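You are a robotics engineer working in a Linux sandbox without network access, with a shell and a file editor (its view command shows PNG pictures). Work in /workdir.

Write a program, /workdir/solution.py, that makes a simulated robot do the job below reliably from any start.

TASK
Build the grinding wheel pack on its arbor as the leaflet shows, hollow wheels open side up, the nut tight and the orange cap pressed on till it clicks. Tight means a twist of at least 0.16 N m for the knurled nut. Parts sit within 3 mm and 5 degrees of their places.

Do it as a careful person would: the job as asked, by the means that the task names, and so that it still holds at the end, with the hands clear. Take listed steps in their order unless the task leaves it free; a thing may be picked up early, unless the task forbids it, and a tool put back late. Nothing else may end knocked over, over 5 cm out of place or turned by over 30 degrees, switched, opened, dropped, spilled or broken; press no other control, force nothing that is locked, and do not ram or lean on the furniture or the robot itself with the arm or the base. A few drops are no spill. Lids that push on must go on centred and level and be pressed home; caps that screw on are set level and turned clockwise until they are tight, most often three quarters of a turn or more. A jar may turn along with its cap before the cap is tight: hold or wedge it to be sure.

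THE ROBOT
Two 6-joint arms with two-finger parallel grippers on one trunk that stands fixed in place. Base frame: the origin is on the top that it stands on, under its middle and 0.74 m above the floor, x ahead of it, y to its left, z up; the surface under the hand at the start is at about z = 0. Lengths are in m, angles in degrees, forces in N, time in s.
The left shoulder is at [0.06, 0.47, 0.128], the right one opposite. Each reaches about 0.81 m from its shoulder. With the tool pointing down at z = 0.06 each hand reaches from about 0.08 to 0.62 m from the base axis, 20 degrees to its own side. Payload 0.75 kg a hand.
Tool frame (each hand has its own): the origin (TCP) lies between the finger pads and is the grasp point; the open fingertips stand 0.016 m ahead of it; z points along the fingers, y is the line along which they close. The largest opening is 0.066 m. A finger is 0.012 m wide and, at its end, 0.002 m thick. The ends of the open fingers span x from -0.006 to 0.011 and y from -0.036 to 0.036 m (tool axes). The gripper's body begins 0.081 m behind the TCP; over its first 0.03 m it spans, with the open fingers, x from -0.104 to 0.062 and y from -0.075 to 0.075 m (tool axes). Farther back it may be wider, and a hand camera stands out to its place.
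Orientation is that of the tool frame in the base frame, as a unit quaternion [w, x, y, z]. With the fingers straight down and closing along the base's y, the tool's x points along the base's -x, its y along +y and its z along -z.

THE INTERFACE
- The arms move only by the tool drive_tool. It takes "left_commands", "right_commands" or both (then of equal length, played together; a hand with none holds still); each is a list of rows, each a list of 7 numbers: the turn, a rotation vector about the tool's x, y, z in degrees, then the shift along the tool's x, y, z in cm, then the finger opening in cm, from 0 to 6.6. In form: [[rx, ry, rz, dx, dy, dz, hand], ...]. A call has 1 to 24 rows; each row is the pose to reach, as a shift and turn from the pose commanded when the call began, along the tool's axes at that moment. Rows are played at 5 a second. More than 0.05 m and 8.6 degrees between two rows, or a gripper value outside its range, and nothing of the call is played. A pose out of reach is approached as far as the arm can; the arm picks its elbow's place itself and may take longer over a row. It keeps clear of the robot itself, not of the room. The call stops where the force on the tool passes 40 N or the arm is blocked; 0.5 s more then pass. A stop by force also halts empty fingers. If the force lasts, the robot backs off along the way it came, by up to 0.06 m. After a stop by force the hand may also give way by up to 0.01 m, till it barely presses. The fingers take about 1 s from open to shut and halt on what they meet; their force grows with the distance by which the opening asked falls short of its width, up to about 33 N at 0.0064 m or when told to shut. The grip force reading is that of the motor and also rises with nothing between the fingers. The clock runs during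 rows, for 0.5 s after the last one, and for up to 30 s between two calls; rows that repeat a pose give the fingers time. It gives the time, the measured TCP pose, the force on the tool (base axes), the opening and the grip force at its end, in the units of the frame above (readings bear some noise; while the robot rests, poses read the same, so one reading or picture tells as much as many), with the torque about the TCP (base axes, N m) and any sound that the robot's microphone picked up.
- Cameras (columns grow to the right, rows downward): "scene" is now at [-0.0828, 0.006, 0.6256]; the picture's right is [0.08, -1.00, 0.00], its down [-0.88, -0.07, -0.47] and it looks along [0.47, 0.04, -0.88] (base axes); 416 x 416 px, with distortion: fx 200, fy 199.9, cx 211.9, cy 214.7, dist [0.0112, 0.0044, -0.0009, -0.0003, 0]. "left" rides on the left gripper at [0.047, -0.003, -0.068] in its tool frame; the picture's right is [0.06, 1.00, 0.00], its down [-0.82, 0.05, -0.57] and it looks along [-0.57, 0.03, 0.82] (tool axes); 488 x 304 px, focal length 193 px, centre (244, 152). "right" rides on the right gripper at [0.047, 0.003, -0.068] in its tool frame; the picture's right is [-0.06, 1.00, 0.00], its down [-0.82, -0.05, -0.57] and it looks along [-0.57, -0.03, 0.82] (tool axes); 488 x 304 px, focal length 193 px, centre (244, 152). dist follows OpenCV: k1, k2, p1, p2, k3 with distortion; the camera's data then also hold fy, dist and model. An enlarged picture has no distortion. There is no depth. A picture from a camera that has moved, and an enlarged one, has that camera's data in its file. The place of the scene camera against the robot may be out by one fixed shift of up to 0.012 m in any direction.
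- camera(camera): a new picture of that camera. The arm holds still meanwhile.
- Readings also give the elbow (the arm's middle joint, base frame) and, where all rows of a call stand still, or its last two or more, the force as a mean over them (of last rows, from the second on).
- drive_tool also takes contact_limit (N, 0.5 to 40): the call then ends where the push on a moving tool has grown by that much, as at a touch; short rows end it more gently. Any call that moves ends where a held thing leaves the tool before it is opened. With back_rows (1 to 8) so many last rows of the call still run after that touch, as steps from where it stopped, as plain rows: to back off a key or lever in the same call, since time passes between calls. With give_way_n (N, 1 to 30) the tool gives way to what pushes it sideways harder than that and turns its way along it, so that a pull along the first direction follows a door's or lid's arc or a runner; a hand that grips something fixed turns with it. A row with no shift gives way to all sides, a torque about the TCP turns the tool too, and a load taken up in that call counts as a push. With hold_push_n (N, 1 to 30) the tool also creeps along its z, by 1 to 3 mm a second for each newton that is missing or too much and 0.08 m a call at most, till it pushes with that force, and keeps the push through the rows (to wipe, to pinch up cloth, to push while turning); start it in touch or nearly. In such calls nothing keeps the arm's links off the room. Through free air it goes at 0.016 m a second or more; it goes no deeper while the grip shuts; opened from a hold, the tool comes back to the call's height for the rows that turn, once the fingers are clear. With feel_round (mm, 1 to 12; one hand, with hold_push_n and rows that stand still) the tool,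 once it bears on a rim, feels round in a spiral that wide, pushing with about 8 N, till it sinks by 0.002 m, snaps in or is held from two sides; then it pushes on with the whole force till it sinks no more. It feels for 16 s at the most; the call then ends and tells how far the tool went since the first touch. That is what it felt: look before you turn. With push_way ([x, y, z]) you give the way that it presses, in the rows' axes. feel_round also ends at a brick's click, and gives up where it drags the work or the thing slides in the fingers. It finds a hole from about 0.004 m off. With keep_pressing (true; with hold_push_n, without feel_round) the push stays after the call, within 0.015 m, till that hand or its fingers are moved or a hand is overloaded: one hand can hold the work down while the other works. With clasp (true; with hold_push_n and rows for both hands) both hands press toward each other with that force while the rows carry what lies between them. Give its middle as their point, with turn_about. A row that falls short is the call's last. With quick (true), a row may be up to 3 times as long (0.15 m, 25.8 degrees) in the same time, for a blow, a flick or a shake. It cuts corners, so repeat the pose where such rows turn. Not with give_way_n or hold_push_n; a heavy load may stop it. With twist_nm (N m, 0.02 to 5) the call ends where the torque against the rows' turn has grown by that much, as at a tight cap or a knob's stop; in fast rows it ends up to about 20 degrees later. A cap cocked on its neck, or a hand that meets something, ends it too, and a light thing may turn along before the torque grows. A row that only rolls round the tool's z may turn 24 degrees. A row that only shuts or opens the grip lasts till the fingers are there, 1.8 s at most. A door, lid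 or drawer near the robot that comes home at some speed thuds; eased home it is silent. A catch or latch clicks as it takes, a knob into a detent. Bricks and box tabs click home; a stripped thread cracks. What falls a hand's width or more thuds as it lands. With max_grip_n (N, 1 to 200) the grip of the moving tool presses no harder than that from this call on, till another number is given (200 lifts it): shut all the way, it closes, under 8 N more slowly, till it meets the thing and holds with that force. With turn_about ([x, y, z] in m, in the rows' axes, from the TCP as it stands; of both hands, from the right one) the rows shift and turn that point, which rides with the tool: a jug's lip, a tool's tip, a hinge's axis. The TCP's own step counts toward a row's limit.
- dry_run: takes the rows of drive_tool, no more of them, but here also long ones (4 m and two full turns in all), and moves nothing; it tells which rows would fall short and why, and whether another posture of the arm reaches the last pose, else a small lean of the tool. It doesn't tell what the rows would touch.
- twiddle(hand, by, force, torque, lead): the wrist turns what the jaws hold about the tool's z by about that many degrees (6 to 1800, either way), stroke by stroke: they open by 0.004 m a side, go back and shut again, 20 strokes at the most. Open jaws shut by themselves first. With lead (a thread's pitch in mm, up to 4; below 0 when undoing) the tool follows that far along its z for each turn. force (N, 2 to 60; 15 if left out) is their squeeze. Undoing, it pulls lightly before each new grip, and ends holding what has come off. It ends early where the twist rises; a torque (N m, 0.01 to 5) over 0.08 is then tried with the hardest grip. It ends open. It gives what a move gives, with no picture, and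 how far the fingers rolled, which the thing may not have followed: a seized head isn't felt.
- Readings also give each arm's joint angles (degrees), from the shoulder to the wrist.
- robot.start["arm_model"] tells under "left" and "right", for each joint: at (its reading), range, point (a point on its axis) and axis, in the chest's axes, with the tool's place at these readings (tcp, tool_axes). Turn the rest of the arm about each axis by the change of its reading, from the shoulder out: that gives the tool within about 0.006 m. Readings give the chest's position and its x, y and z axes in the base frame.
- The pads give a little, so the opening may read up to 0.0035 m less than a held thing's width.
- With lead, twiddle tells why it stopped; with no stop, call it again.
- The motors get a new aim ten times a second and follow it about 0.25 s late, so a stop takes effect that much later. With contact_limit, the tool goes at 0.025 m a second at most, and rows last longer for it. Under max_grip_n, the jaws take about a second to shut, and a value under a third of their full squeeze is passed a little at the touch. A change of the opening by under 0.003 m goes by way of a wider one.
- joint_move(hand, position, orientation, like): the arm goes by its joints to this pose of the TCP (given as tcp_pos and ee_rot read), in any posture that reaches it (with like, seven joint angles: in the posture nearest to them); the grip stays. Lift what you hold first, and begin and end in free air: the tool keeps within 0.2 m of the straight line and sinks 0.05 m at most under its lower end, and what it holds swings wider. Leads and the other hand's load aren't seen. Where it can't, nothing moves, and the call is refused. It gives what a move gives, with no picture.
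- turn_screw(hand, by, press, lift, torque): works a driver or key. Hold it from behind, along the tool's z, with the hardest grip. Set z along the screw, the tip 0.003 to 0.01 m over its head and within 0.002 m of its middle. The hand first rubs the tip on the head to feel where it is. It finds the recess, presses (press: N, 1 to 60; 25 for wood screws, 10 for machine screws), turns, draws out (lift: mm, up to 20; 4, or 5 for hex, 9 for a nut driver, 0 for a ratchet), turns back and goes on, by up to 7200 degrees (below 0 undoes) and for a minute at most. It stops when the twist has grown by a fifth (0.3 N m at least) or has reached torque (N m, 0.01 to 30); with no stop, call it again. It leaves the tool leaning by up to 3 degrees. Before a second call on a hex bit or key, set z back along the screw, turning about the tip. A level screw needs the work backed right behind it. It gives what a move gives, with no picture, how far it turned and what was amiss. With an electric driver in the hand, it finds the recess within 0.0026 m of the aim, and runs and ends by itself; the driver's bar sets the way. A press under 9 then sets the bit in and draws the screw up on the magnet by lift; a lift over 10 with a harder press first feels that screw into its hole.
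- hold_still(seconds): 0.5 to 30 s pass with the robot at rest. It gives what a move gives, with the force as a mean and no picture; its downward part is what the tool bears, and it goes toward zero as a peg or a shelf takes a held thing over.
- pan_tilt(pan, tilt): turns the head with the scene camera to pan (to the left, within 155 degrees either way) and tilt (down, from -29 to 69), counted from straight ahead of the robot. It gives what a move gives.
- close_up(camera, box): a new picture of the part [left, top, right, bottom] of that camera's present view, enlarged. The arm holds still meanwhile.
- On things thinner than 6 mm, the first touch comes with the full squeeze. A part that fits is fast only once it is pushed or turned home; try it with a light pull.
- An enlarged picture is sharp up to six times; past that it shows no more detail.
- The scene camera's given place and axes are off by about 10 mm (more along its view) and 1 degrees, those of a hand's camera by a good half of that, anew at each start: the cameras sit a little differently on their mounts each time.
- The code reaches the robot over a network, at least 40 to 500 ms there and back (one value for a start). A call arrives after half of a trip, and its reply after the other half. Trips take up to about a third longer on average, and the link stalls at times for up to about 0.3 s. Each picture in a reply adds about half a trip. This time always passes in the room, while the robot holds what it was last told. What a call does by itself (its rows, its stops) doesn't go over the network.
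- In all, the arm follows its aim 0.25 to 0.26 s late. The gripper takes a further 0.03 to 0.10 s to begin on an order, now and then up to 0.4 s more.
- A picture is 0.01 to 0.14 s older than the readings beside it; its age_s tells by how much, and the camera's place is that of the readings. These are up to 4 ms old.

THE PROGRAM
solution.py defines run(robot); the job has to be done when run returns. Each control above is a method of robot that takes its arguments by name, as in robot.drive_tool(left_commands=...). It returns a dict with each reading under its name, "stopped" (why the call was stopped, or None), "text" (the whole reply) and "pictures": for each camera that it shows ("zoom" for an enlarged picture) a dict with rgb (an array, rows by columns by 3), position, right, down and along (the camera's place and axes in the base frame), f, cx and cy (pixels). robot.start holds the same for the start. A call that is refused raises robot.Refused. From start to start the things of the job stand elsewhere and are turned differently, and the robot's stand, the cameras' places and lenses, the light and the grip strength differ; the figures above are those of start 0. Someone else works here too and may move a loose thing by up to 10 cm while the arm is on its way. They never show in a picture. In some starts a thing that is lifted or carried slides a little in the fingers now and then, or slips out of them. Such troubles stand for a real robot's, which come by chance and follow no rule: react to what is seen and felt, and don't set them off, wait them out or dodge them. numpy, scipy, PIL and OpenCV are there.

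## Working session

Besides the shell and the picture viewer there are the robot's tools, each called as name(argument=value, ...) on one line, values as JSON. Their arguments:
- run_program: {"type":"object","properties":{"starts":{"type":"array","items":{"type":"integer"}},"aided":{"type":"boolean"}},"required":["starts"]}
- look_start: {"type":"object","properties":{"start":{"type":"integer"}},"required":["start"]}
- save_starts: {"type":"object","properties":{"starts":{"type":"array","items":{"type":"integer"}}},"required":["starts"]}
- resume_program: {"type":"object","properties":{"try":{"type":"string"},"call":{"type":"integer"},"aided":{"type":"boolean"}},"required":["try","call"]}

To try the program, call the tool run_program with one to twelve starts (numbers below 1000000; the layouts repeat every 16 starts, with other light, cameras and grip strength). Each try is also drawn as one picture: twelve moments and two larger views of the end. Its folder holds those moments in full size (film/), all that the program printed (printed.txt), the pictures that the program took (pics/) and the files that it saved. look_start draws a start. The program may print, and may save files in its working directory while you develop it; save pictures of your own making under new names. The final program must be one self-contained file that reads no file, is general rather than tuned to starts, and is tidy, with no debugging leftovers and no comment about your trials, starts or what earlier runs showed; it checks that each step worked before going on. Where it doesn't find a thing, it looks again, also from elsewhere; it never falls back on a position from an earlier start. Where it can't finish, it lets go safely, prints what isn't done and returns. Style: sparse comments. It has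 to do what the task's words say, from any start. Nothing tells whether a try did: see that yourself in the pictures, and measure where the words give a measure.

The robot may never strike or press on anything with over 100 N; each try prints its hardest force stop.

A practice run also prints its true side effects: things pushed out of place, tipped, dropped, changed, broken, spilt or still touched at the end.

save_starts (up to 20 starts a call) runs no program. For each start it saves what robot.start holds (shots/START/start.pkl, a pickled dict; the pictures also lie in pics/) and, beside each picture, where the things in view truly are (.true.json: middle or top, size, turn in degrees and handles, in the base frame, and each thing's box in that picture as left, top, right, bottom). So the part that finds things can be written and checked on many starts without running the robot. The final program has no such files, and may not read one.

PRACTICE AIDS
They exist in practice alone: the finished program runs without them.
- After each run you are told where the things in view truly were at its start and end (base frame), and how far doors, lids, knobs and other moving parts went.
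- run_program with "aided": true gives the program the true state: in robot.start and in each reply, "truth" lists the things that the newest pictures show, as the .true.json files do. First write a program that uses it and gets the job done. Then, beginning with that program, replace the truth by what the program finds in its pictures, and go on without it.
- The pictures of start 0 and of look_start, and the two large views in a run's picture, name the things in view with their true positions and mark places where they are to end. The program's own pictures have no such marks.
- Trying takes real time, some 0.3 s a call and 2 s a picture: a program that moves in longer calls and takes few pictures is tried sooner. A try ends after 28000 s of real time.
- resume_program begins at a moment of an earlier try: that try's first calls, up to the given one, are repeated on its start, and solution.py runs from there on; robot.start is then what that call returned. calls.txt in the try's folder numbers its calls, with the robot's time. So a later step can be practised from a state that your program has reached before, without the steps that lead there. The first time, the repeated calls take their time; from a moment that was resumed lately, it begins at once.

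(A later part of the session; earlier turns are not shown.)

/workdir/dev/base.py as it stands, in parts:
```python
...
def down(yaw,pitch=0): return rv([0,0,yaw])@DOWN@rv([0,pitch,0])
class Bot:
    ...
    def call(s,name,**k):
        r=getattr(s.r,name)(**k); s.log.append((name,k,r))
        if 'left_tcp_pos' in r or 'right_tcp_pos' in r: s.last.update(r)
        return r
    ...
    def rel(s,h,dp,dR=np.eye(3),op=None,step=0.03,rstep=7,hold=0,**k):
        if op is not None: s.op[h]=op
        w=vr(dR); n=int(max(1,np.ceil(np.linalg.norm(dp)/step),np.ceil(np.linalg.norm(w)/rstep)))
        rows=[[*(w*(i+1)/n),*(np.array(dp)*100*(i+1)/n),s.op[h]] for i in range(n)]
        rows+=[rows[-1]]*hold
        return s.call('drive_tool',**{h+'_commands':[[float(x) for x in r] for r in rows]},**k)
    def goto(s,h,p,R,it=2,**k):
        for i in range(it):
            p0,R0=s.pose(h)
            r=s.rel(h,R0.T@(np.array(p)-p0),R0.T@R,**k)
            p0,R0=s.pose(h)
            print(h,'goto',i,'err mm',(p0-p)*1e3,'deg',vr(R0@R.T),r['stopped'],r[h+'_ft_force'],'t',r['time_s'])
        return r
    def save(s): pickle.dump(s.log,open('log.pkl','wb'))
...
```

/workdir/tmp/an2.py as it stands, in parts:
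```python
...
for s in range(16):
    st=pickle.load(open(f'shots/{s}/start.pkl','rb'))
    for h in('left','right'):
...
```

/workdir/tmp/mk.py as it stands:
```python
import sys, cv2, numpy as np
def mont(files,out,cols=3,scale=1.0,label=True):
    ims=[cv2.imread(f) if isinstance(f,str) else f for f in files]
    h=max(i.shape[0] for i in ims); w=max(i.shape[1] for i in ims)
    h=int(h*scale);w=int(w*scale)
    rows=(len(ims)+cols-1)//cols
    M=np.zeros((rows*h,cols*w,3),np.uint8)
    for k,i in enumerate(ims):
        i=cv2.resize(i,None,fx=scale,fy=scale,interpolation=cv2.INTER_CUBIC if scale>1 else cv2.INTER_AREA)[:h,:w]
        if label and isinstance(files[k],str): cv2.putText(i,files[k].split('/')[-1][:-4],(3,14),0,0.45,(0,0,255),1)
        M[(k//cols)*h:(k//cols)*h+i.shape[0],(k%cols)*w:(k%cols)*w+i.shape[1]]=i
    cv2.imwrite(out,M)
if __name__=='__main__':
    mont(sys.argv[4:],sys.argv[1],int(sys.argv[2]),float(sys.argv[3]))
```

View /workdir/tmp/a.png

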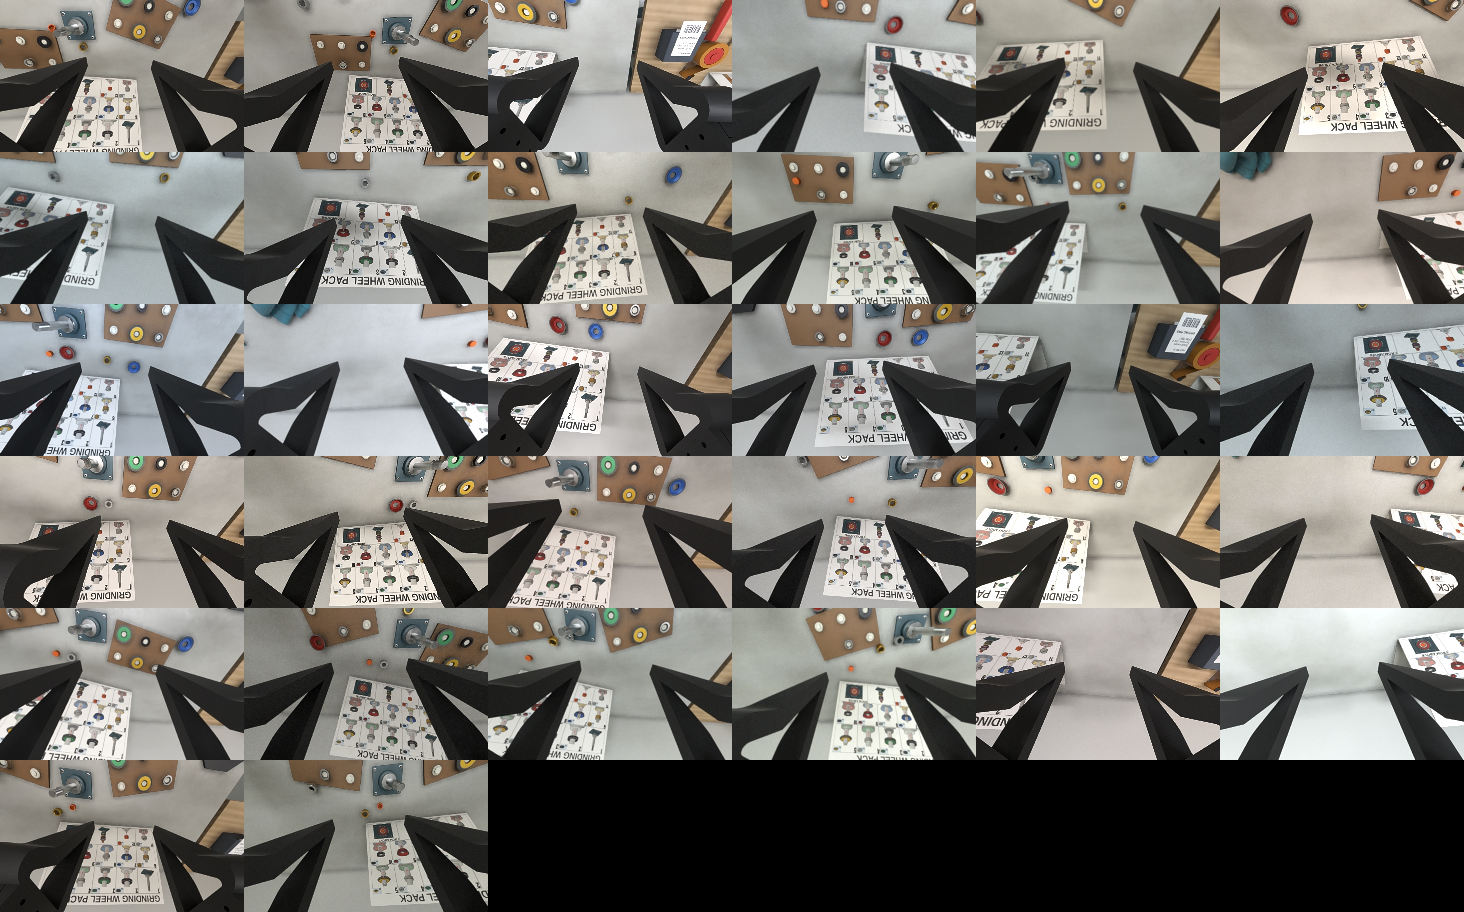

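```bash
cd /workdir
cat > solution.py <<'E'
import sys,os; sys.path.insert(0,'/workdir/dev')
from base import *
sys.stdout=open('out.txt','w')
def zoom(b,h,P,rad):
    c=b.call('camera',camera=h)['pictures'][h]
    d=np.array(P)-c['position']; z=d@c['along']; u=c['cx']+c['f']*(d@c['right'])/z; v=c['cy']+c['f']*(d@c['down'])/z
    r=min(150,c['f']*rad/z); v=np.clip(v,r,304-r); u=np.clip(u,1.6*r,488-1.6*r)
    b.call('close_up',camera=h,box=[int(u-1.6*r),int(v-r),int(u+1.6*r),int(v+r)])
def run(robot):
    b=Bot(robot)
    A=np.array([0.262,-0.012,0])
    for h,sg in (('right',-1),('left',1)):
        o='right' if h=='left' else 'left'
        b.goto(o,[0.3,-sg*0.42,0.25],down(0),it=1)
        for op in (6.6,4,2,0):
            b.goto(h,[0.3,sg*0.42,0.25],down(0),it=1)
            b.rel(h,np.zeros(3),op=op,hold=3)
            b.call('close_up',camera=h,box=[104,70,384,244])
        b.rel(h,np.zeros(3),op=6.6)
        for yaw,pit,d in [(0,0,[0,0,0.22]),(0,0,[0,0,0.19]),(0,0,[0.03,0,0.19]),(45,0,[0,0,0.19]),(80,0,[0,0,0.19]),(0,0,[0,0,0.19]),(-45,0,[0,0,0.19]),(-80,0,[0,0,0.19]),(0,0,[0,0,0.19]),(0,20,[0,0,0.2]),(0,-20,[0,0,0.2]),(0,0,[0,0,0.28])]:
            b.goto(h,A+d,down(yaw,pit))
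            zoom(b,h,A+[0,0,0.11],0.06)
        b.goto(h,A+[0,sg*0.1,0.22],down(0),it=1)
        for yaw,pit,d in [(-sg*60,0,[0,sg*0.1,0.17]),(-sg*80,-10,[0,sg*0.12,0.13]),(-sg*80,-30,[0,sg*0.08,0.1]),(-sg*80,-40,[0,sg*0.05,0.07])]:
            b.goto(h,A+d,down(yaw,pit))
            zoom(b,h,A+[0,0,0.08],0.1)
            zoom(b,h,A+[0,0,0.03],0.04)
            zoom(b,h,A+[0,0,0.14],0.03)
        b.goto(h,A+[0,sg*0.15,0.2],down(-sg*80),it=1)
        b.goto(h,[0.3,sg*0.42,0.25],down(0),it=1)
    b.save(); sys.stdout.flush()
E
python3 - <<'E'
import pickle,numpy as np,cv2
st=pickle.load(open('/workdir/shots/4/start.pkl','rb'));c=st['pictures']['scene']
im=c['rgb'].astype(float); m=(im[...,2]>im[...,0]*1.4)&(im[...,1]>im[...,0]*1.3)&(im[...,2]<im[...,1]*1.3)
v,u=np.nonzero(m[150:280,150:280]); u=(u.max()+u.min())/2+150.5; v=(v.max()+v.min())/2+150.5
d=c['right']*(u-c['cx'])/c['f']+c['down']*(v-c['cy'])/c['f']+c['along'];print(c['position']+d*(0.01-c['position'][2])/d[2])
import json
for t in json.load(open('/workdir/shots/4/pics/000_scene.true.json'))['things'][:5]:
    b=t['box'];u=(b[0]+b[2])/2;v=(b[1]+b[3])/2;d=c['right']*(u-c['cx'])/c['f']+c['down']*(v-c['cy'])/c['f']+c['along'];print(c['position']+d*(0.023-c['position'][2])/d[2]-t['centre'])
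E
```

```text
[0.20846761 0.00875396 0.01      ]
[ 5.83508153e-03  1.31516437e-02 -9.02056208e-17]
[-3.49661842e-03  3.01475439e-02  2.08166817e-17]
[-3.70520516e-03  3.93282489e-02  2.08166817e-17]
[-1.10199728e-03  3.54353064e-02  2.08166817e-17]
[0.00492551 0.03420466 0.013     ]
```

```bash
cd /workdir; sed -i 's/A=np.array(\[0.262,-0.012,0\])/A=np.array([0.207,-0.012,0])/' solution.py
```

```text
(no output)
```

run_program(starts=[4], aided=true)

```text
start 4: the program ran to its end; ended at 140 s after 194 calls; force stops 0; side effects: none; picture: runs/007_start4/film.png
truly, at the start (base frame, m): back flange middle [0.242, -0.157, 0.023], turned -90.0 degrees; flat grinding wheel middle [0.075, 0.114, 0.023], turned -80.0 degrees; short spacer middle [0.127, 0.285, 0.023], turned -80.0 degrees; pointed grinding wheel middle [0.141, 0.206, 0.023], turned -80.0 degrees; long spacer middle [0.349, 0.193, 0.01], turned -56.0 degrees; dish grinding wheel middle [0.254, 0.343, 0.007], turned 63.0 degrees; short spacer middle [0.323, -0.237, 0.023], turned -90.0 degrees; cup grinding wheel middle [0.093, -0.16, 0.01], turned 166.0 degrees; clamp collar middle [0.062, 0.193, 0.023], turned -80.0 degrees; knurled nut middle [0.108, -0.24, 0.01], turned -173.0 degrees; thread cap middle [0.282, -0.318, 0.018], turned 168.0 degrees; peg board middle [0.283, -0.237, 0.012], turned -90.0 degrees; wheel pack leaflet middle [0.527, 0.014, 0.133], turned -84.0 degrees; peg board middle [0.101, 0.2, 0.012], turned -80.0 degrees
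truly, at the end (base frame, m): back flange middle [0.242, -0.157, 0.023], turned -90.0 degrees; flat grinding wheel middle [0.075, 0.114, 0.023], turned -80.0 degrees; short spacer middle [0.127, 0.285, 0.023], turned -80.0 degrees; pointed grinding wheel middle [0.141, 0.206, 0.023], turned -80.0 degrees; long spacer middle [0.349, 0.193, 0.01], turned -56.0 degrees; dish grinding wheel middle [0.254, 0.343, 0.007], turned 63.0 degrees; short spacer middle [0.323, -0.237, 0.023], turned -90.0 degrees; cup grinding wheel middle [0.093, -0.16, 0.01], turned 166.0 degrees; clamp collar middle [0.062, 0.193, 0.023], turned -80.0 degrees; knurled nut middle [0.108, -0.24, 0.01], turned -173.0 degrees; thread cap middle [0.282, -0.318, 0.018], turned 168.0 degrees; peg board middle [0.283, -0.237, 0.012], turned -90.0 degrees; peg board middle [0.101, 0.2, 0.012], turned -80.0 degrees; shipping label middle [0.375, 0.755, 0.075], turned -90.0 degrees; label feeder middle [0.401, 0.755, 0.038], turned -90.0 degrees
```

```bash
cd /workdir; ls runs/007_start4/pics/*zoom*.png | wc -l; python3 tmp/mk.py tmp/a.png 4 0.85 $(ls runs/007_start4/pics/*zoom*.png | sed -n '5,28p')
```

```text
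56
```

View /workdir/tmp/a.png

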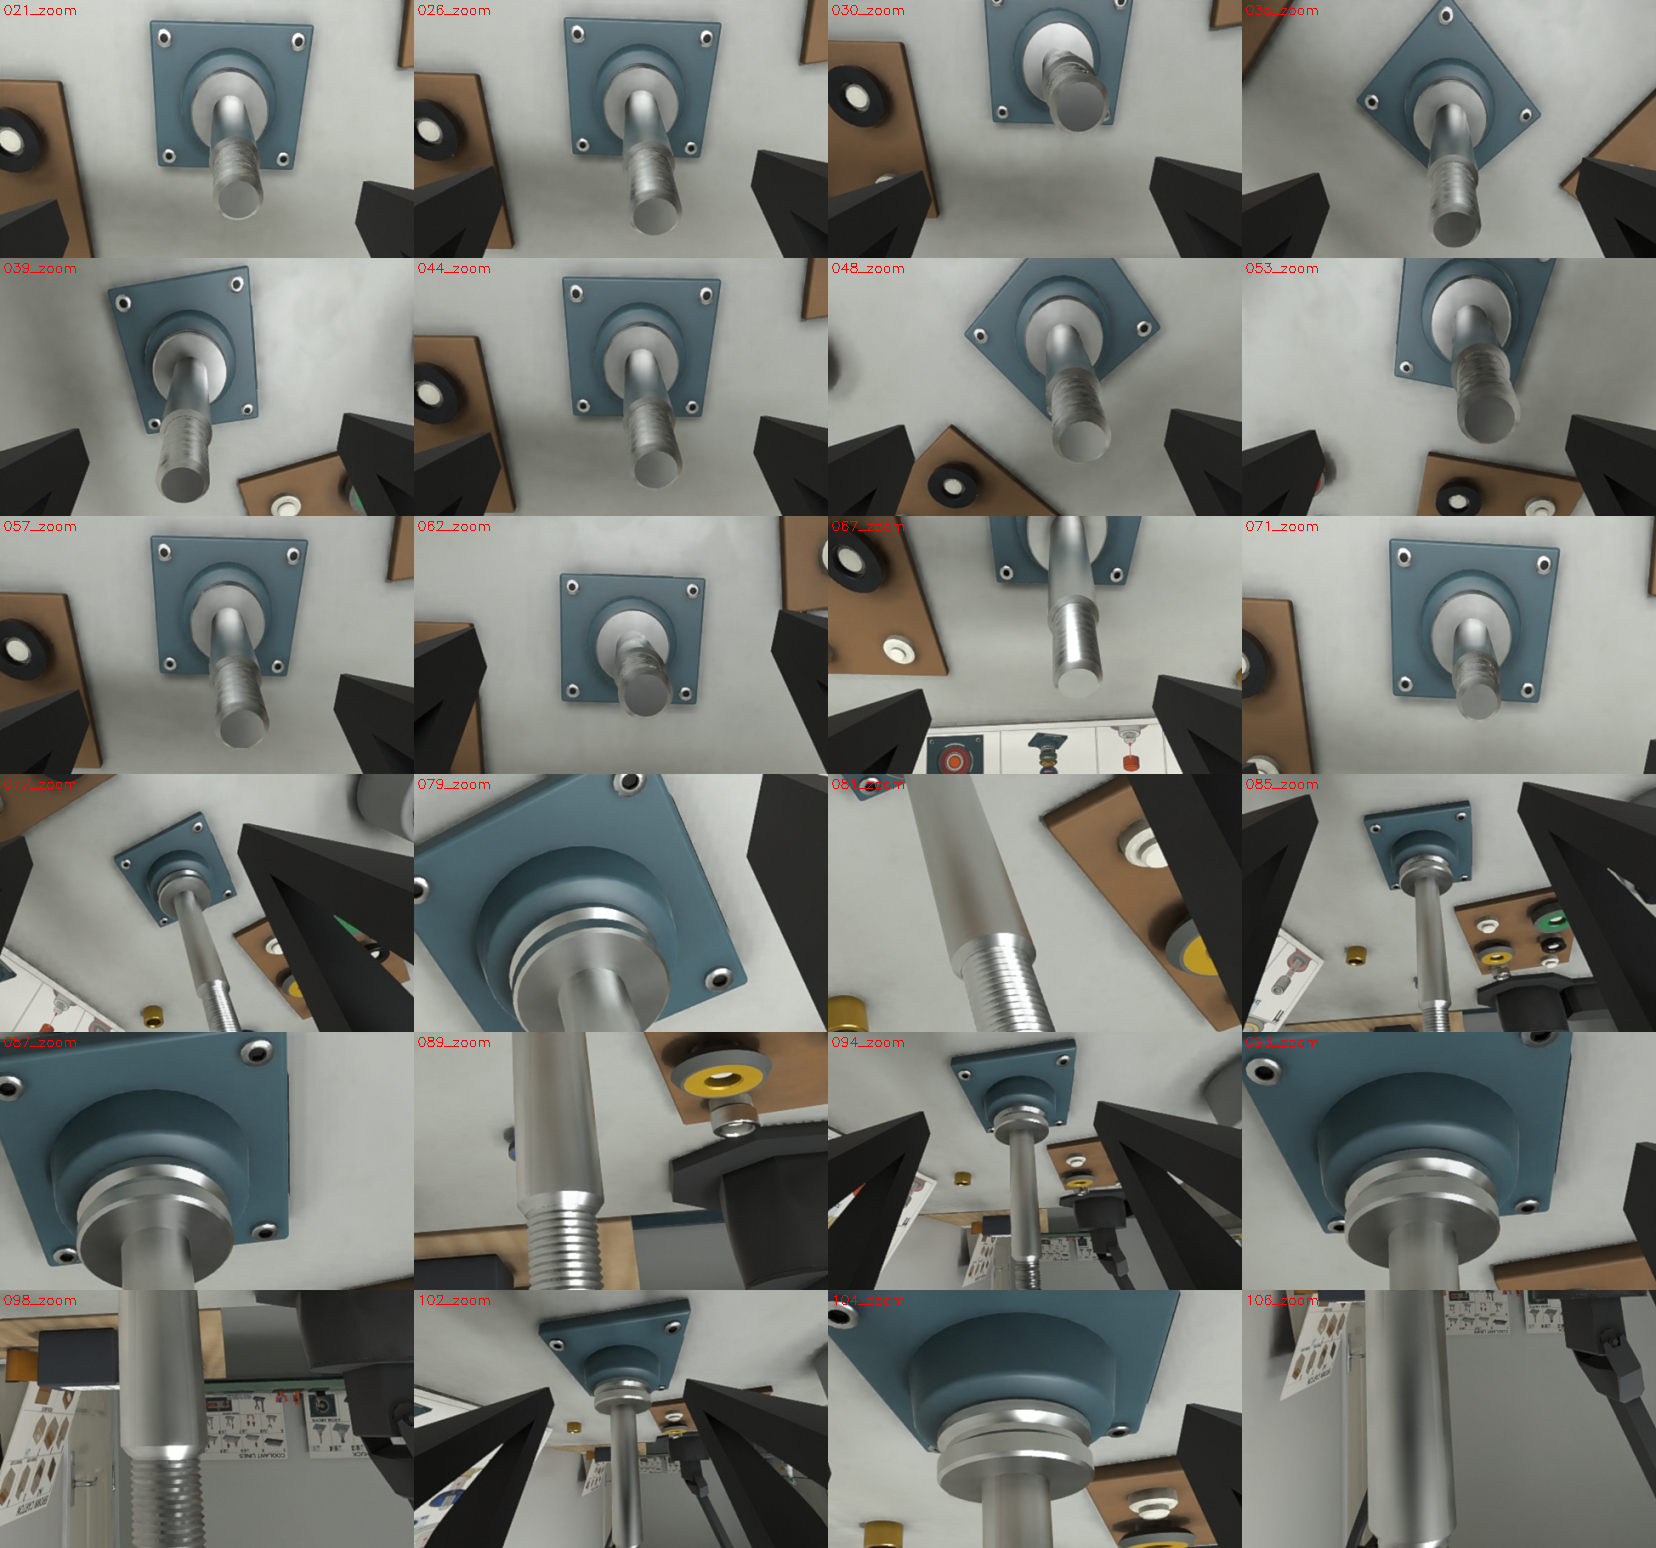

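```bash
cd /workdir; cat > dev/a_geo.py <<'E'
import cv2
import numpy as np
from scipy.optimize import least_squares
from scipy.spatial.transform import Rotation

MM = 0.001
X, Y, Z = np.eye(3)
DOWN = np.diag([-1.0, 1.0, -1.0])
norm = np.linalg.norm


def unit(v):
    return v / (norm(v, axis=-1, keepdims=True) + 1e-12)


def turn(degrees):
    return Rotation.from_rotvec(np.radians(degrees)).as_matrix()


def turn_of(R):
    return np.degrees(Rotation.from_matrix(R).as_rotvec())


def angle(a, b):
    return np.degrees(np.arccos(np.clip(unit(a) @ unit(b), -1, 1)))


def swing(a, b):
    """The least rotation that takes direction a to direction b."""
    axis = np.cross(a, b)
    if norm(axis) < 1e-9:
        axis = np.cross(a, X if abs(a[0]) < 0.9 else Y)
    return turn(unit(axis) * angle(a, b))


class Pose:
    def __init__(self, R=np.eye(3), p=np.zeros(3)):
        self.R, self.p = np.array(R, float), np.array(p, float)

    def __matmul__(self, other):
        return Pose(self.R @ other.R, self(other.p))

    def __call__(self, points):
        return np.asarray(points) @ self.R.T + self.p

    @property
    def inv(self):
        return Pose(self.R.T, -self.p @ self.R)

    @property
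    def z(self):
        return self.R[:, 2]

    def shifted(self, by):
        return Pose(self.R, self.p + by)

    def turned(self, R, about=None):
        about = self.p if about is None else about
        return Pose(R @ self.R, about + R @ (self.p - about))


def upright(p, axis=Z):
    return Pose(swing(Z, axis), p)
E
cat > dev/b_fit.py <<'E'
from a_geo import *  # DEV


def sample(image, uv):
    flat = np.float32(uv.reshape(-1, 2) - 0.5)
    rows = -(-len(flat) // 1000)
    grid = np.resize(flat, (rows, 1000, 2))
    out = cv2.remap(image, grid, None, cv2.INTER_LINEAR, borderMode=cv2.BORDER_CONSTANT)
    return out.reshape(rows * 1000, -1)[:len(flat)].reshape(*uv.shape[:-1], -1)


class View:
    """A picture with its camera's pose, and the edges in it."""

    def __init__(self, picture, pose):
        self.rgb, self.pose, self.f = picture["rgb"], pose, picture["f"]
        self.centre = np.array([picture["cx"], picture["cy"]], float)
        self.size = np.array(self.rgb.shape[1::-1])
        self.free = np.ones(self.rgb.shape[:2], np.float32)
        self.image = cv2.GaussianBlur(np.float32(self.rgb) / 255, (0, 0), 1.0)
        tone = np.sqrt(self.image + 0.01)
        gx, gy = (cv2.Sobel(tone, cv2.CV_32F, *d) / 8 for d in ((1, 0), (0, 1)))
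        self.tensor = np.dstack([(gx * gx).sum(2), (gx * gy).sum(2), (gy * gy).sum(2)])
        self.strength = np.sqrt(self.tensor[..., 0] + self.tensor[..., 2])
        self.floor = 3 * np.median(self.strength) + 0.004
        self.fields = {}

    def project(self, points):
        local = (points - self.pose.p) @ self.pose.R
        return self.f * local[..., :2] / np.maximum(local[..., 2:], 5 * MM) + self.centre

    def ray(self, uv):
        flat = (np.asarray(uv, float) - self.centre) / self.f
        return unit(np.concatenate([flat, np.ones_like(flat[..., :1])], -1) @ self.pose.R.T)

    def on_level(self, uv, height):
        ray = self.ray(uv)
        return self.pose.p + ray * (height - self.pose.p[2]) / ray[..., 2:]

    def pixel_size(self, point):
        return max((point - self.pose.p) @ self.pose.z, 5 * MM) / self.f

    def lines(self, points, tangents):
        """Where edge points fall in the picture, and their normals there."""
        uv = self.project(points)
        along = unit(self.project(points + 0.1 * MM * tangents) - uv)
        return uv, along[..., ::-1] * [1, -1]

    def field(self, blur):
        """Thin edges as doubled-angle vectors, spread by so many pixels."""
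        if blur not in self.fields:
            a, b = self.tensor[..., 0] - self.tensor[..., 2], 2 * self.tensor[..., 1]
            way = np.arctan2(b, a) / 2
            step = np.dstack([np.cos(way), np.sin(way)])
            grid = np.dstack(np.meshgrid(*map(np.arange, self.size))) + 0.5
            beside = np.maximum(sample(self.strength, grid + step), sample(self.strength, grid - step))
            power = self.strength ** 2
            gain = (self.strength >= beside[..., 0]) / (power + self.floor ** 2)
            thin = np.float32(np.dstack([a * gain, b * gain]))
            self.fields[blur] = cv2.GaussianBlur(thin, (0, 0), blur) * np.float32(2.5 * blur)
        return self.fields[blur]

    def support(self, uv, normal, blur):
        field = sample(self.field(blur), uv)
        nx, ny = normal[..., 0], normal[..., 1]
        return np.clip(field[..., 0] * (nx * nx - ny * ny) + field[..., 1] * 2 * nx * ny, -0.3, 1)

    def nearest_edges(self, uv, normal, spread):
        """For each point the offset along its normal to the likeliest edge, and a weight."""
        offsets = np.arange(-np.ceil(2.5 * spread) - 1, np.ceil(2.5 * spread) + 1.1, 1.0)
        t = sample(self.tensor, uv[:, None] + offsets[:, None] * normal[:, None])
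        nx, ny = normal[:, :1], normal[:, 1:]
        across = t[..., 0] * nx * nx + 2 * t[..., 1] * nx * ny + t[..., 2] * ny * ny
        g = np.sqrt(np.maximum(across, 0))
        left, mid, right = g[:, :-2], g[:, 1:-1], g[:, 2:]
        peak = (mid > left) & (mid >= right) & (across > 0.7 * (t[..., 0] + t[..., 2]))[:, 1:-1]
        at = offsets[1:-1] + 0.5 * (left - right) / np.minimum(left - 2 * mid + right, -1e-9) * peak
        weight = peak * mid ** 2 / (mid ** 2 + self.floor ** 2) * np.exp(-0.5 * (at / spread) ** 2)
        best = np.arange(len(uv)), weight.argmax(1)
        return at[best], weight[best] * sample(self.free, uv)[:, 0]


class Shape:
    """Bodies of revolution on one axis, each an outline of (radius, height) in mm."""
    CELL = 0.25

    def __init__(self, *outlines, faint=()):
        self.outlines = [np.array(o, float) for o in outlines]
        corners = np.vstack(self.outlines)
        self.radius, self.low, self.high = corners[:, 0].max(), corners[:, 1].min(), corners[:, 1].max()
        self.circles = np.array([c for c in np.unique(corners, axis=0) if c[0] > 0 and tuple(c) not in faint])
        solid = np.zeros((int((self.high - self.low) / self.CELL) + 9, int(self.radius / self.CELL) + 5), np.uint8)
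        for outline in self.outlines:
            cv2.fillPoly(solid, [np.int32(np.round((outline - [0, self.low]) / self.CELL + [0, 4]))], 1)
        self.solid = cv2.erode(solid, np.ones((3, 3), np.uint8)) > 0
        self.cache = {}

    def hides(self, points, eye):
        """Whether the body lies between these points and the eye, all in its own frame."""
        points, ray = points / MM, unit(eye - points)
        flat = np.maximum(ray[:, 0] ** 2 + ray[:, 1] ** 2, 1e-9)
        middle = -(points[:, :2] * ray[:, :2]).sum(1) / flat
        half = np.sqrt(np.maximum(middle ** 2 - ((points[:, :2] ** 2).sum(1) - self.radius ** 2) / flat, 0))
        ends = (np.array([[self.low], [self.high]]) - points[:, 2]) / np.where(abs(ray[:, 2]) > 1e-6, ray[:, 2], 1e-6)
        first = np.maximum(np.maximum(middle - half, ends.min(0)), 0.6)
        last = np.maximum(np.minimum(middle + half, ends.max(0)), first)
        steps = first[:, None] + (last - first)[:, None] * np.linspace(0, 1, 40) ** 1.5
        path = points[:, None] + steps[..., None] * ray[:, None]
        col = np.minimum(np.hypot(path[..., 0], path[..., 1]) / self.CELL + 0.5, self.solid.shape[1] - 1)
        row = np.clip((path[..., 2] - self.low) / self.CELL + 4.5, 0, self.solid.shape[0] - 1)
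        return self.solid[row.astype(int), col.astype(int)].any(1)

    def facing(self, out, up):
        """The visible edges for an eye at (out, 0, up), in mm."""
        points, tangents = [], []
        for r, z in self.circles:
            way = np.linspace(0, 2 * np.pi, int(24 + 1.6 * r), endpoint=False)
            points.append(np.c_[r * np.cos(way), r * np.sin(way), 0 * way + z])
            tangents.append(np.c_[-np.sin(way), np.cos(way), 0 * way])
        for outline in self.outlines:
            for a, b in zip(outline, outline[1:]):
                rise = b - a
                cos = (a[0] - rise[0] * (a[1] - up) / rise[1]) / max(out, 1e-3) if abs(rise[1]) > 3 else 2
                if abs(cos) < 1 and a[0] > 0:
                    r, z = (a + np.linspace(0, 1, int(norm(rise) / 2.5) + 3)[1:-1, None] * rise).T
                    for sin in np.sqrt(1 - cos * cos) * np.array([1, -1]):
                        points.append(np.c_[r * cos, r * sin, z])
                        tangents.append(np.tile(unit(np.array([rise[0] * cos, rise[0] * sin, rise[1]])), (len(r), 1)))
        points, tangents = np.vstack(points) * MM, np.vstack(tangents)
        seen = ~self.hides(points, np.array([out, 0, up]) * MM)
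        return points[seen], tangents[seen]

    def edges(self, eye):
        """The visible edge points and their tangents, in the shape's own frame."""
        out, reach = np.hypot(eye[0], eye[1]), norm(eye)
        key = round(np.degrees(np.arctan2(out, eye[2])) / 2), round(np.log(reach) * 8)
        if key not in self.cache:
            lean, reach = np.radians(2 * key[0]), np.exp(key[1] / 8) / MM
            self.cache[key] = self.facing(reach * np.sin(lean), reach * np.cos(lean))
        R = turn(Z * np.degrees(np.arctan2(eye[1], eye[0])))
        points, tangents = self.cache[key]
        return points @ R.T, tangents @ R.T


def visible(view, shape, pose, screen=None):
    points, tangents = shape.edges(pose.inv(view.pose.p))
    if screen:
        body, place = screen
        seen = ~body.hides((place.inv @ pose)(points), place.inv(view.pose.p))
        points, tangents = points[seen], tangents[seen]
    return points, tangents


def match(view, shape, pose, screen=None, blur=1.0):
    """The share of the shape's edges that the picture shows, and the share that it could show."""
    points, tangents = visible(view, shape, pose, screen)
    uv, normal = view.lines(pose(points), tangents @ pose.R.T)
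    free = sample(view.free, uv)[:, 0]
    return (view.support(uv, normal, blur) * free).sum() / max(free.sum(), 10), free.mean()


def refine(view, shape, pose, spreads, slack=(20 * MM, 20), screen=None, prior=None):
    """Draws the pose onto the picture's edges; slack (m, degrees) ties it to the prior."""
    prior = prior or pose
    stiff = np.repeat([1 / slack[0], 1 / np.radians(slack[1])], 3) * 3
    for spread in spreads:
        points, tangents = visible(view, shape, pose, screen)
        world = pose(points)
        uv, normal = view.lines(world, tangents @ pose.R.T)
        offset, weight = view.nearest_edges(uv, normal, spread)
        local = (world - view.pose.p) @ view.pose.R
        slope = np.c_[normal, -(normal * local[:, :2]).sum(1) / local[:, 2]] * view.f / local[:, 2:] @ view.pose.R.T
        rows = np.c_[slope, np.cross(world - pose.p, slope)]
        away = np.r_[prior.p - pose.p, np.radians(turn_of(prior.R @ pose.R.T))]
        weight = weight / spread ** 2
        step = np.linalg.solve(rows.T @ (rows * weight[:, None]) + np.diag(stiff ** 2),
                               rows.T @ (weight * offset) + stiff ** 2 * away)
        pose = Pose(turn(np.degrees(step[3:])) @ pose.R, pose.p + step[:3])
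    return pose


def scan(view, shape, pose, shifts, blur, screen=None):
    """The edge support of the pose under each of these shifts."""
    points, tangents = visible(view, shape, pose, screen)
    skip = max(1, len(points) // 130)
    world = pose(points[::skip])
    _, normal = view.lines(world, tangents[::skip] @ pose.R.T)
    return view.support(view.project(world + shifts[:, None]), normal, blur).mean(1)


def shifts_round(view, point, reach, step, depths=(0,)):
    ray = unit(point - view.pose.p)
    across = swing(Z, ray)[:, :2]
    line = np.arange(-round(reach / step), round(reach / step) + 1) * step
    flat = np.stack(np.meshgrid(line, line), -1).reshape(-1, 2)
    flat = flat[norm(flat, axis=1) <= reach * 1.05]
    return np.vstack([flat @ across.T + ray * depth for depth in depths])
E
cat > dev/tools.py <<'E'
import sys,pickle; sys.path.insert(0,'/workdir/dev'); sys.path.insert(0,'/workdir/tmp')
from b_fit import *
from mk import mont
np.set_printoptions(precision=2,suppress=True,linewidth=200)
def given(c):
    R=np.array([c['right'],c['down'],c['along']]).T
    return Pose(Rotation.from_matrix(R).as_matrix(),c['position'])
def toolpose(r,h):
    q=r[h+'_ee_rot']; return Pose(Rotation.from_quat([q[1],q[2],q[3],q[0]]).as_matrix(),r[h+'_tcp_pos'])
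def zooms(run):
    log=pickle.load(open(run+'/log.pkl','rb')); last=dict(log[0][2]); out=[]
    for n,k,r in log[1:]:
        last.update({a:b for a,b in r.items() if a!='pictures'})
        if n=='close_up': out.append((k['camera'],r['pictures']['zoom'],dict(last)))
    return log[0][2],out
def draw(view,shape,pose,screen=None,sc=2,im=None,col=(0,255,0)):
    if im is None: im=cv2.resize(view.rgb[...,::-1],None,fx=sc,fy=sc,interpolation=cv2.INTER_CUBIC)
    p,t=visible(view,shape,pose,screen); uv,n=view.lines(pose(p),t@pose.R.T); s=view.support(uv,n,1.0)
    for (u,v),q in zip(uv,s):
        if abs(u)<5000 and abs(v)<5000: cv2.circle(im,(int((u*sc-0.5)*16),int((v*sc-0.5)*16)),16,col if q>0.3 else (255,0,255),-1,cv2.LINE_AA,4)
    return im
E
cat > tmp/fing.py <<'E'
import sys; sys.path.insert(0,'/workdir/dev')
from tools import *
st,zs=zooms('runs/007_start4')
for h,c,r in zs[:4]+zs[28:32]:
    M=toolpose(r,h).inv@given(c); print(h,r[h+'_opening'],M.p*1e3,np.round(M.R.T,4).tolist(),c['f'],c['cx'],c['cy'])
mont([c['rgb'][...,::-1].copy() for h,c,r in zs[:4]],'tmp/a.png',2,1.7)
E
python3 tmp/fing.py
```

```text
right 0.0661 [ 47.44   3.9  -68.15] [[-0.0593, 0.9982, -0.0029], [-0.816, -0.0502, -0.5759], [-0.575, -0.0318, 0.8175]] 335.9 244.0 143.3
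right 0.04 [ 47.49   3.95 -67.9 ] [[-0.0615, 0.9981, -0.0027], [-0.8172, -0.0519, -0.574], [-0.5731, -0.0331, 0.8188]] 335.9 244.0 143.3
right 0.02 [ 47.66   3.72 -67.83] [[-0.06, 0.9982, -0.0021], [-0.8157, -0.0503, -0.5763], [-0.5753, -0.0329, 0.8173]] 335.9 244.0 143.3
right 0.0 [ 47.53   3.69 -67.81] [[-0.06, 0.9982, -0.0026], [-0.8162, -0.0505, -0.5756], [-0.5747, -0.0324, 0.8177]] 335.9 244.0 143.3
left 0.0661 [ 47.44  -2.94 -69.2 ] [[0.0593, 0.9982, -0.0023], [-0.8164, 0.0472, -0.5756], [-0.5745, 0.036, 0.8177]] 335.9 244.0 143.3
left 0.04 [ 47.41  -2.71 -68.9 ] [[0.0597, 0.9982, -0.0026], [-0.8162, 0.0473, -0.5758], [-0.5747, 0.0365, 0.8176]] 335.9 244.0 143.3
left 0.02 [ 47.11  -2.83 -69.21] [[0.059, 0.9983, -0.0018], [-0.8166, 0.0472, -0.5752], [-0.5741, 0.0354, 0.818]] 335.9 244.0 143.3
left 0.0 [ 47.28  -3.02 -68.99] [[0.0602, 0.9982, -0.0027], [-0.8167, 0.0477, -0.5752], [-0.574, 0.0368, 0.818]] 335.9 244.0 143.3
```

View /workdir/tmp/a.png

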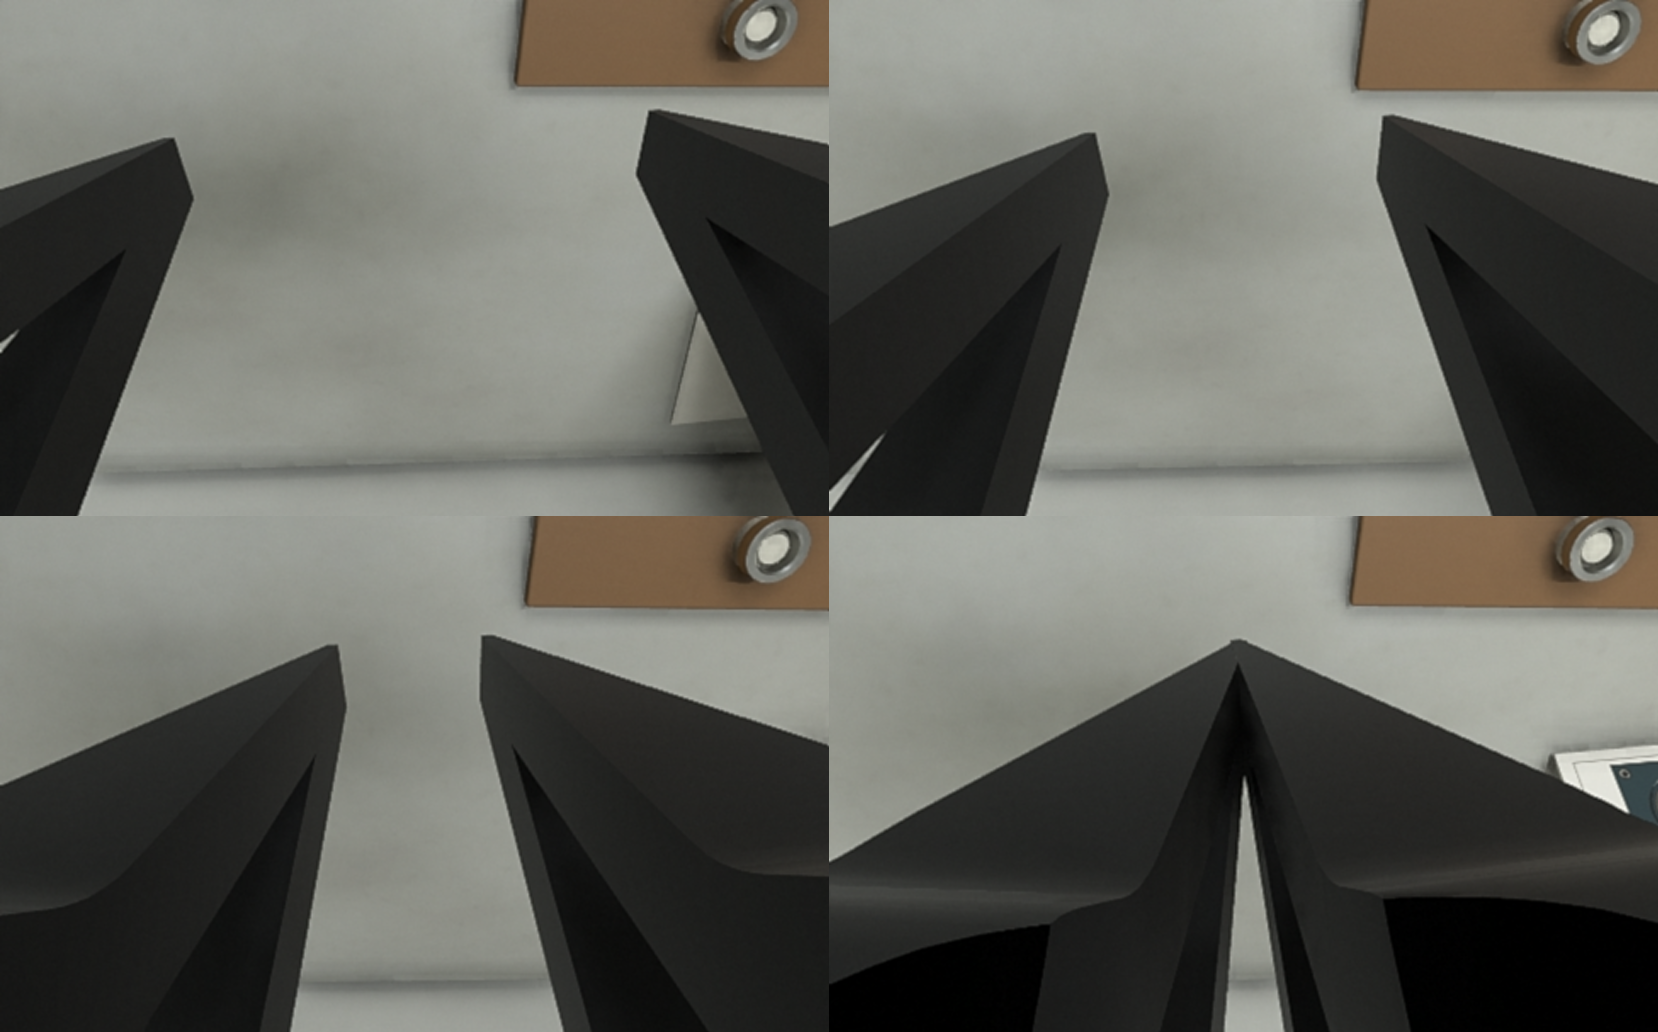

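```bash
cd /workdir; cat > tmp/fing2.py <<'E'
import sys; sys.path.insert(0,'/workdir/dev')
from tools import *
from scipy.sparse import lil_matrix
class Fing:
    def __init__(s,th,w): s.th=th; s.w=w
    def edges(s,eye=None):
        xa,xb,za,dy,tk,sx,sy,ax,ay,dz=s.th; P=[];T=[]
        for sg in(1,-1):
            m=np.array([1,sg,1.]); y=s.w*500+dy
            for a,b,n,t0,t1 in [((xa,y,za),(xb,y,za+dz),10,.15,.85),((xb,y,za+dz),(xb+sx,y+sy,za-40),24,.05,1),((xa,y+tk,za),(xa+ax,y+tk+ay,za-20),20,.08,1)]:
                a=np.array(a)*m;b=np.array(b)*m; t=np.linspace(t0,t1,n)[:,None]
                P.append(a+(b-a)*t);T.append(np.tile(unit(b-a),(n,1)))
        return np.vstack(P)*MM,np.vstack(T)
th=np.array([6,-6,16,0,1.5,-6,0,5,9,0.])
data=[] # groups
def nominal(h):
    sg=1 if h=='left' else -1
    al=unit(np.array([-0.5745,0.0345*sg,0.8178])); ri=np.array([0.06*sg,0.9982,-0.002]); ri=unit(ri-al*(al@ri))
    return Pose(np.array([ri,np.cross(al,ri),al]).T,[0.047,-0.003*sg,-0.0683])
for run,idx in(('runs/007_start4',[0,1,2,28,29,30]),('runs/006_start4',None),('runs/006_start11',None)):
    st,zs=zooms(run)
    if idx is None: idx=[i for i,(h,c,r) in enumerate(zs) if abs(r[h+'_tcp_pos'][1])>0.4 and r[h+'_opening']>0.01]
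    for h in('left','right'):
        data.append((h,[(View(zs[i][1],nominal(h)),zs[i][2][h+'_opening']) for i in idx if zs[i][0]==h]))
nz=len(data)
for s in range(16):
    st=pickle.load(open(f'shots/{s}/start.pkl','rb'))
    for h in('left','right'): data.append((h,[(View(st['pictures'][h],nominal(h)),st[h+'_opening'])]))
def dark(v):
    g=v.image.max(2); t=np.clip((g-0.2)/0.15,0,1)
    return View(dict(rgb=np.uint8(np.dstack([t]*3)*200+30),f=v.f,cx=v.centre[0],cy=v.centre[1]),v.pose)
def init(vs,th):
    v,w=vs[0]; v=dark(v); F=Fing(th,w)
    sh=shifts_round(v,np.array([0,0,.016]),0.018,0.0015,np.arange(-15,16,2)*MM)
    sc=scan(v,F,Pose(),sh,2*v.f/193); return refine(v,F,Pose(p=sh[sc.argmax()]),[4,3,2,2],(0.02,0.5))
def run(data,th,rounds,free):
    poses=[init(vs,th) for h,vs in data]
    for it in range(rounds):
        cor=[]
        for (h,vs),P in zip(data,poses):
            for v,w in vs:
                p,t=Fing(th,w).edges(); uv,n=v.lines(P(p),t@P.R.T); o,wt=v.nearest_edges(uv,n,max(1.5,8-it)*v.f/400); cor.append((uv+o[:,None]*n,n,np.sqrt(wt)))
        def res(x):
            t=th.copy(); t[free]=x[:len(free)]; out=[];k=0
            for g,(h,vs) in enumerate(data):
                y=x[len(free)+6*g:][:6]; P=Pose(turn(y[3:]),y[:3]*MM)
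                for v,w in vs:
                    p,_=Fing(t,w).edges(); tg,n,wt=cor[k];k+=1; out.append(((v.project(P(p))-tg)*n).sum(1)*wt)
                out.append(y/[10,10,10,1,1,1])
            return np.concatenate(out)
        x0=np.r_[th[free],np.concatenate([np.r_[P.p/MM,turn_of(P.R)] for P in poses])]
        r=least_squares(res,x0,loss='soft_l1',f_scale=0.5,max_nfev=6); th[free]=r.x[:len(free)]
        Yv=r.x[len(free):].reshape(-1,6); poses=[Pose(turn(y[3:]),y[:3]*MM) for y in Yv]
    print(th,np.sqrt(np.mean(r.fun**2))); return poses,Yv
poses,Yv=run(data[:nz],th,10,[0,3,4,5,6,7,8,9]); print(Yv)
mont([draw(v,Fing(th,w),P,sc=1) for (h,vs),P in zip(data,poses) for v,w in vs][::2],'tmp/a.png',3)
Ys=[]
for h,vs in data[nz:]:
    P=init(vs,th); v,w=vs[0]; P=refine(v,Fing(th,w),P,[1.5,1,1,1],(0.02,2)); Ys.append(np.r_[P.p/MM,turn_of(P.R),match(v,Fing(th,w),P)[0]])
Ys=np.array(Ys); print(Ys[:12]); print(Ys[::2].mean(0),Ys[1::2].mean(0),Ys.std(0),abs(Ys).max(0))
E
time python3 tmp/fing2.py
```

```text
[  3.84  -6.    16.    -0.05   1.85 -14.72   4.1    3.96   8.89   0.11] 0.1797881748691605
[[  8.09  -0.08   2.77   0.37  -0.03  -0.1 ]
 [ 11.1    0.43 -10.12   0.56   0.07   0.29]
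 [  8.07  -0.06   2.91   0.37  -0.01  -0.08]
 [ 11.09   0.42 -10.03   0.57   0.11   0.28]
 [  0.02   3.06  -1.45   0.37  -0.46  -0.11]
 [  1.88  -4.23   1.94  -0.13   0.31   0.21]]
[[  2.42  -2.47   3.16   0.5   -0.09  -0.22   0.87]
 [  3.39  -0.41   0.42   0.16   0.12  -0.32   0.87]
 [ -1.75  -2.05  11.8    0.11   0.38   0.3    0.88]
 [  1.86  -0.12  -8.05  -0.65  -0.7   -0.06   0.89]
 [  4.75   1.48  -3.83   0.11  -0.21   0.41   0.86]
 [  3.93   1.68 -12.58  -0.09   0.16  -0.39   0.88]
 [  2.79  -0.41  -4.07  -0.42   0.     0.83   0.85]
 [ -1.72   1.83  -1.27  -0.53  -0.21   0.12   0.86]
 [  8.13  -0.03   2.38   0.39  -0.13  -0.08   0.86]
 [ 11.15   0.33 -10.42   0.41  -0.07   0.17   0.9 ]
 [ 13.51   5.85  -3.83   0.02  -0.74  -0.25   0.87]
 [  2.57   2.41   0.87  -0.17   0.04  -0.38   0.91]]
[ 4.39  0.56  0.74  0.07 -0.17  0.21  0.87] [ 4.83  1.72 -2.48 -0.24 -0.15 -0.18  0.88] [5.3  4.11 6.19 0.33 0.25 0.39 0.02] [19.49 12.28 12.58  0.85  0.74  1.01  0.91]
real	0m9.264s
user	0m11.245s
sys	0m1.024s
```

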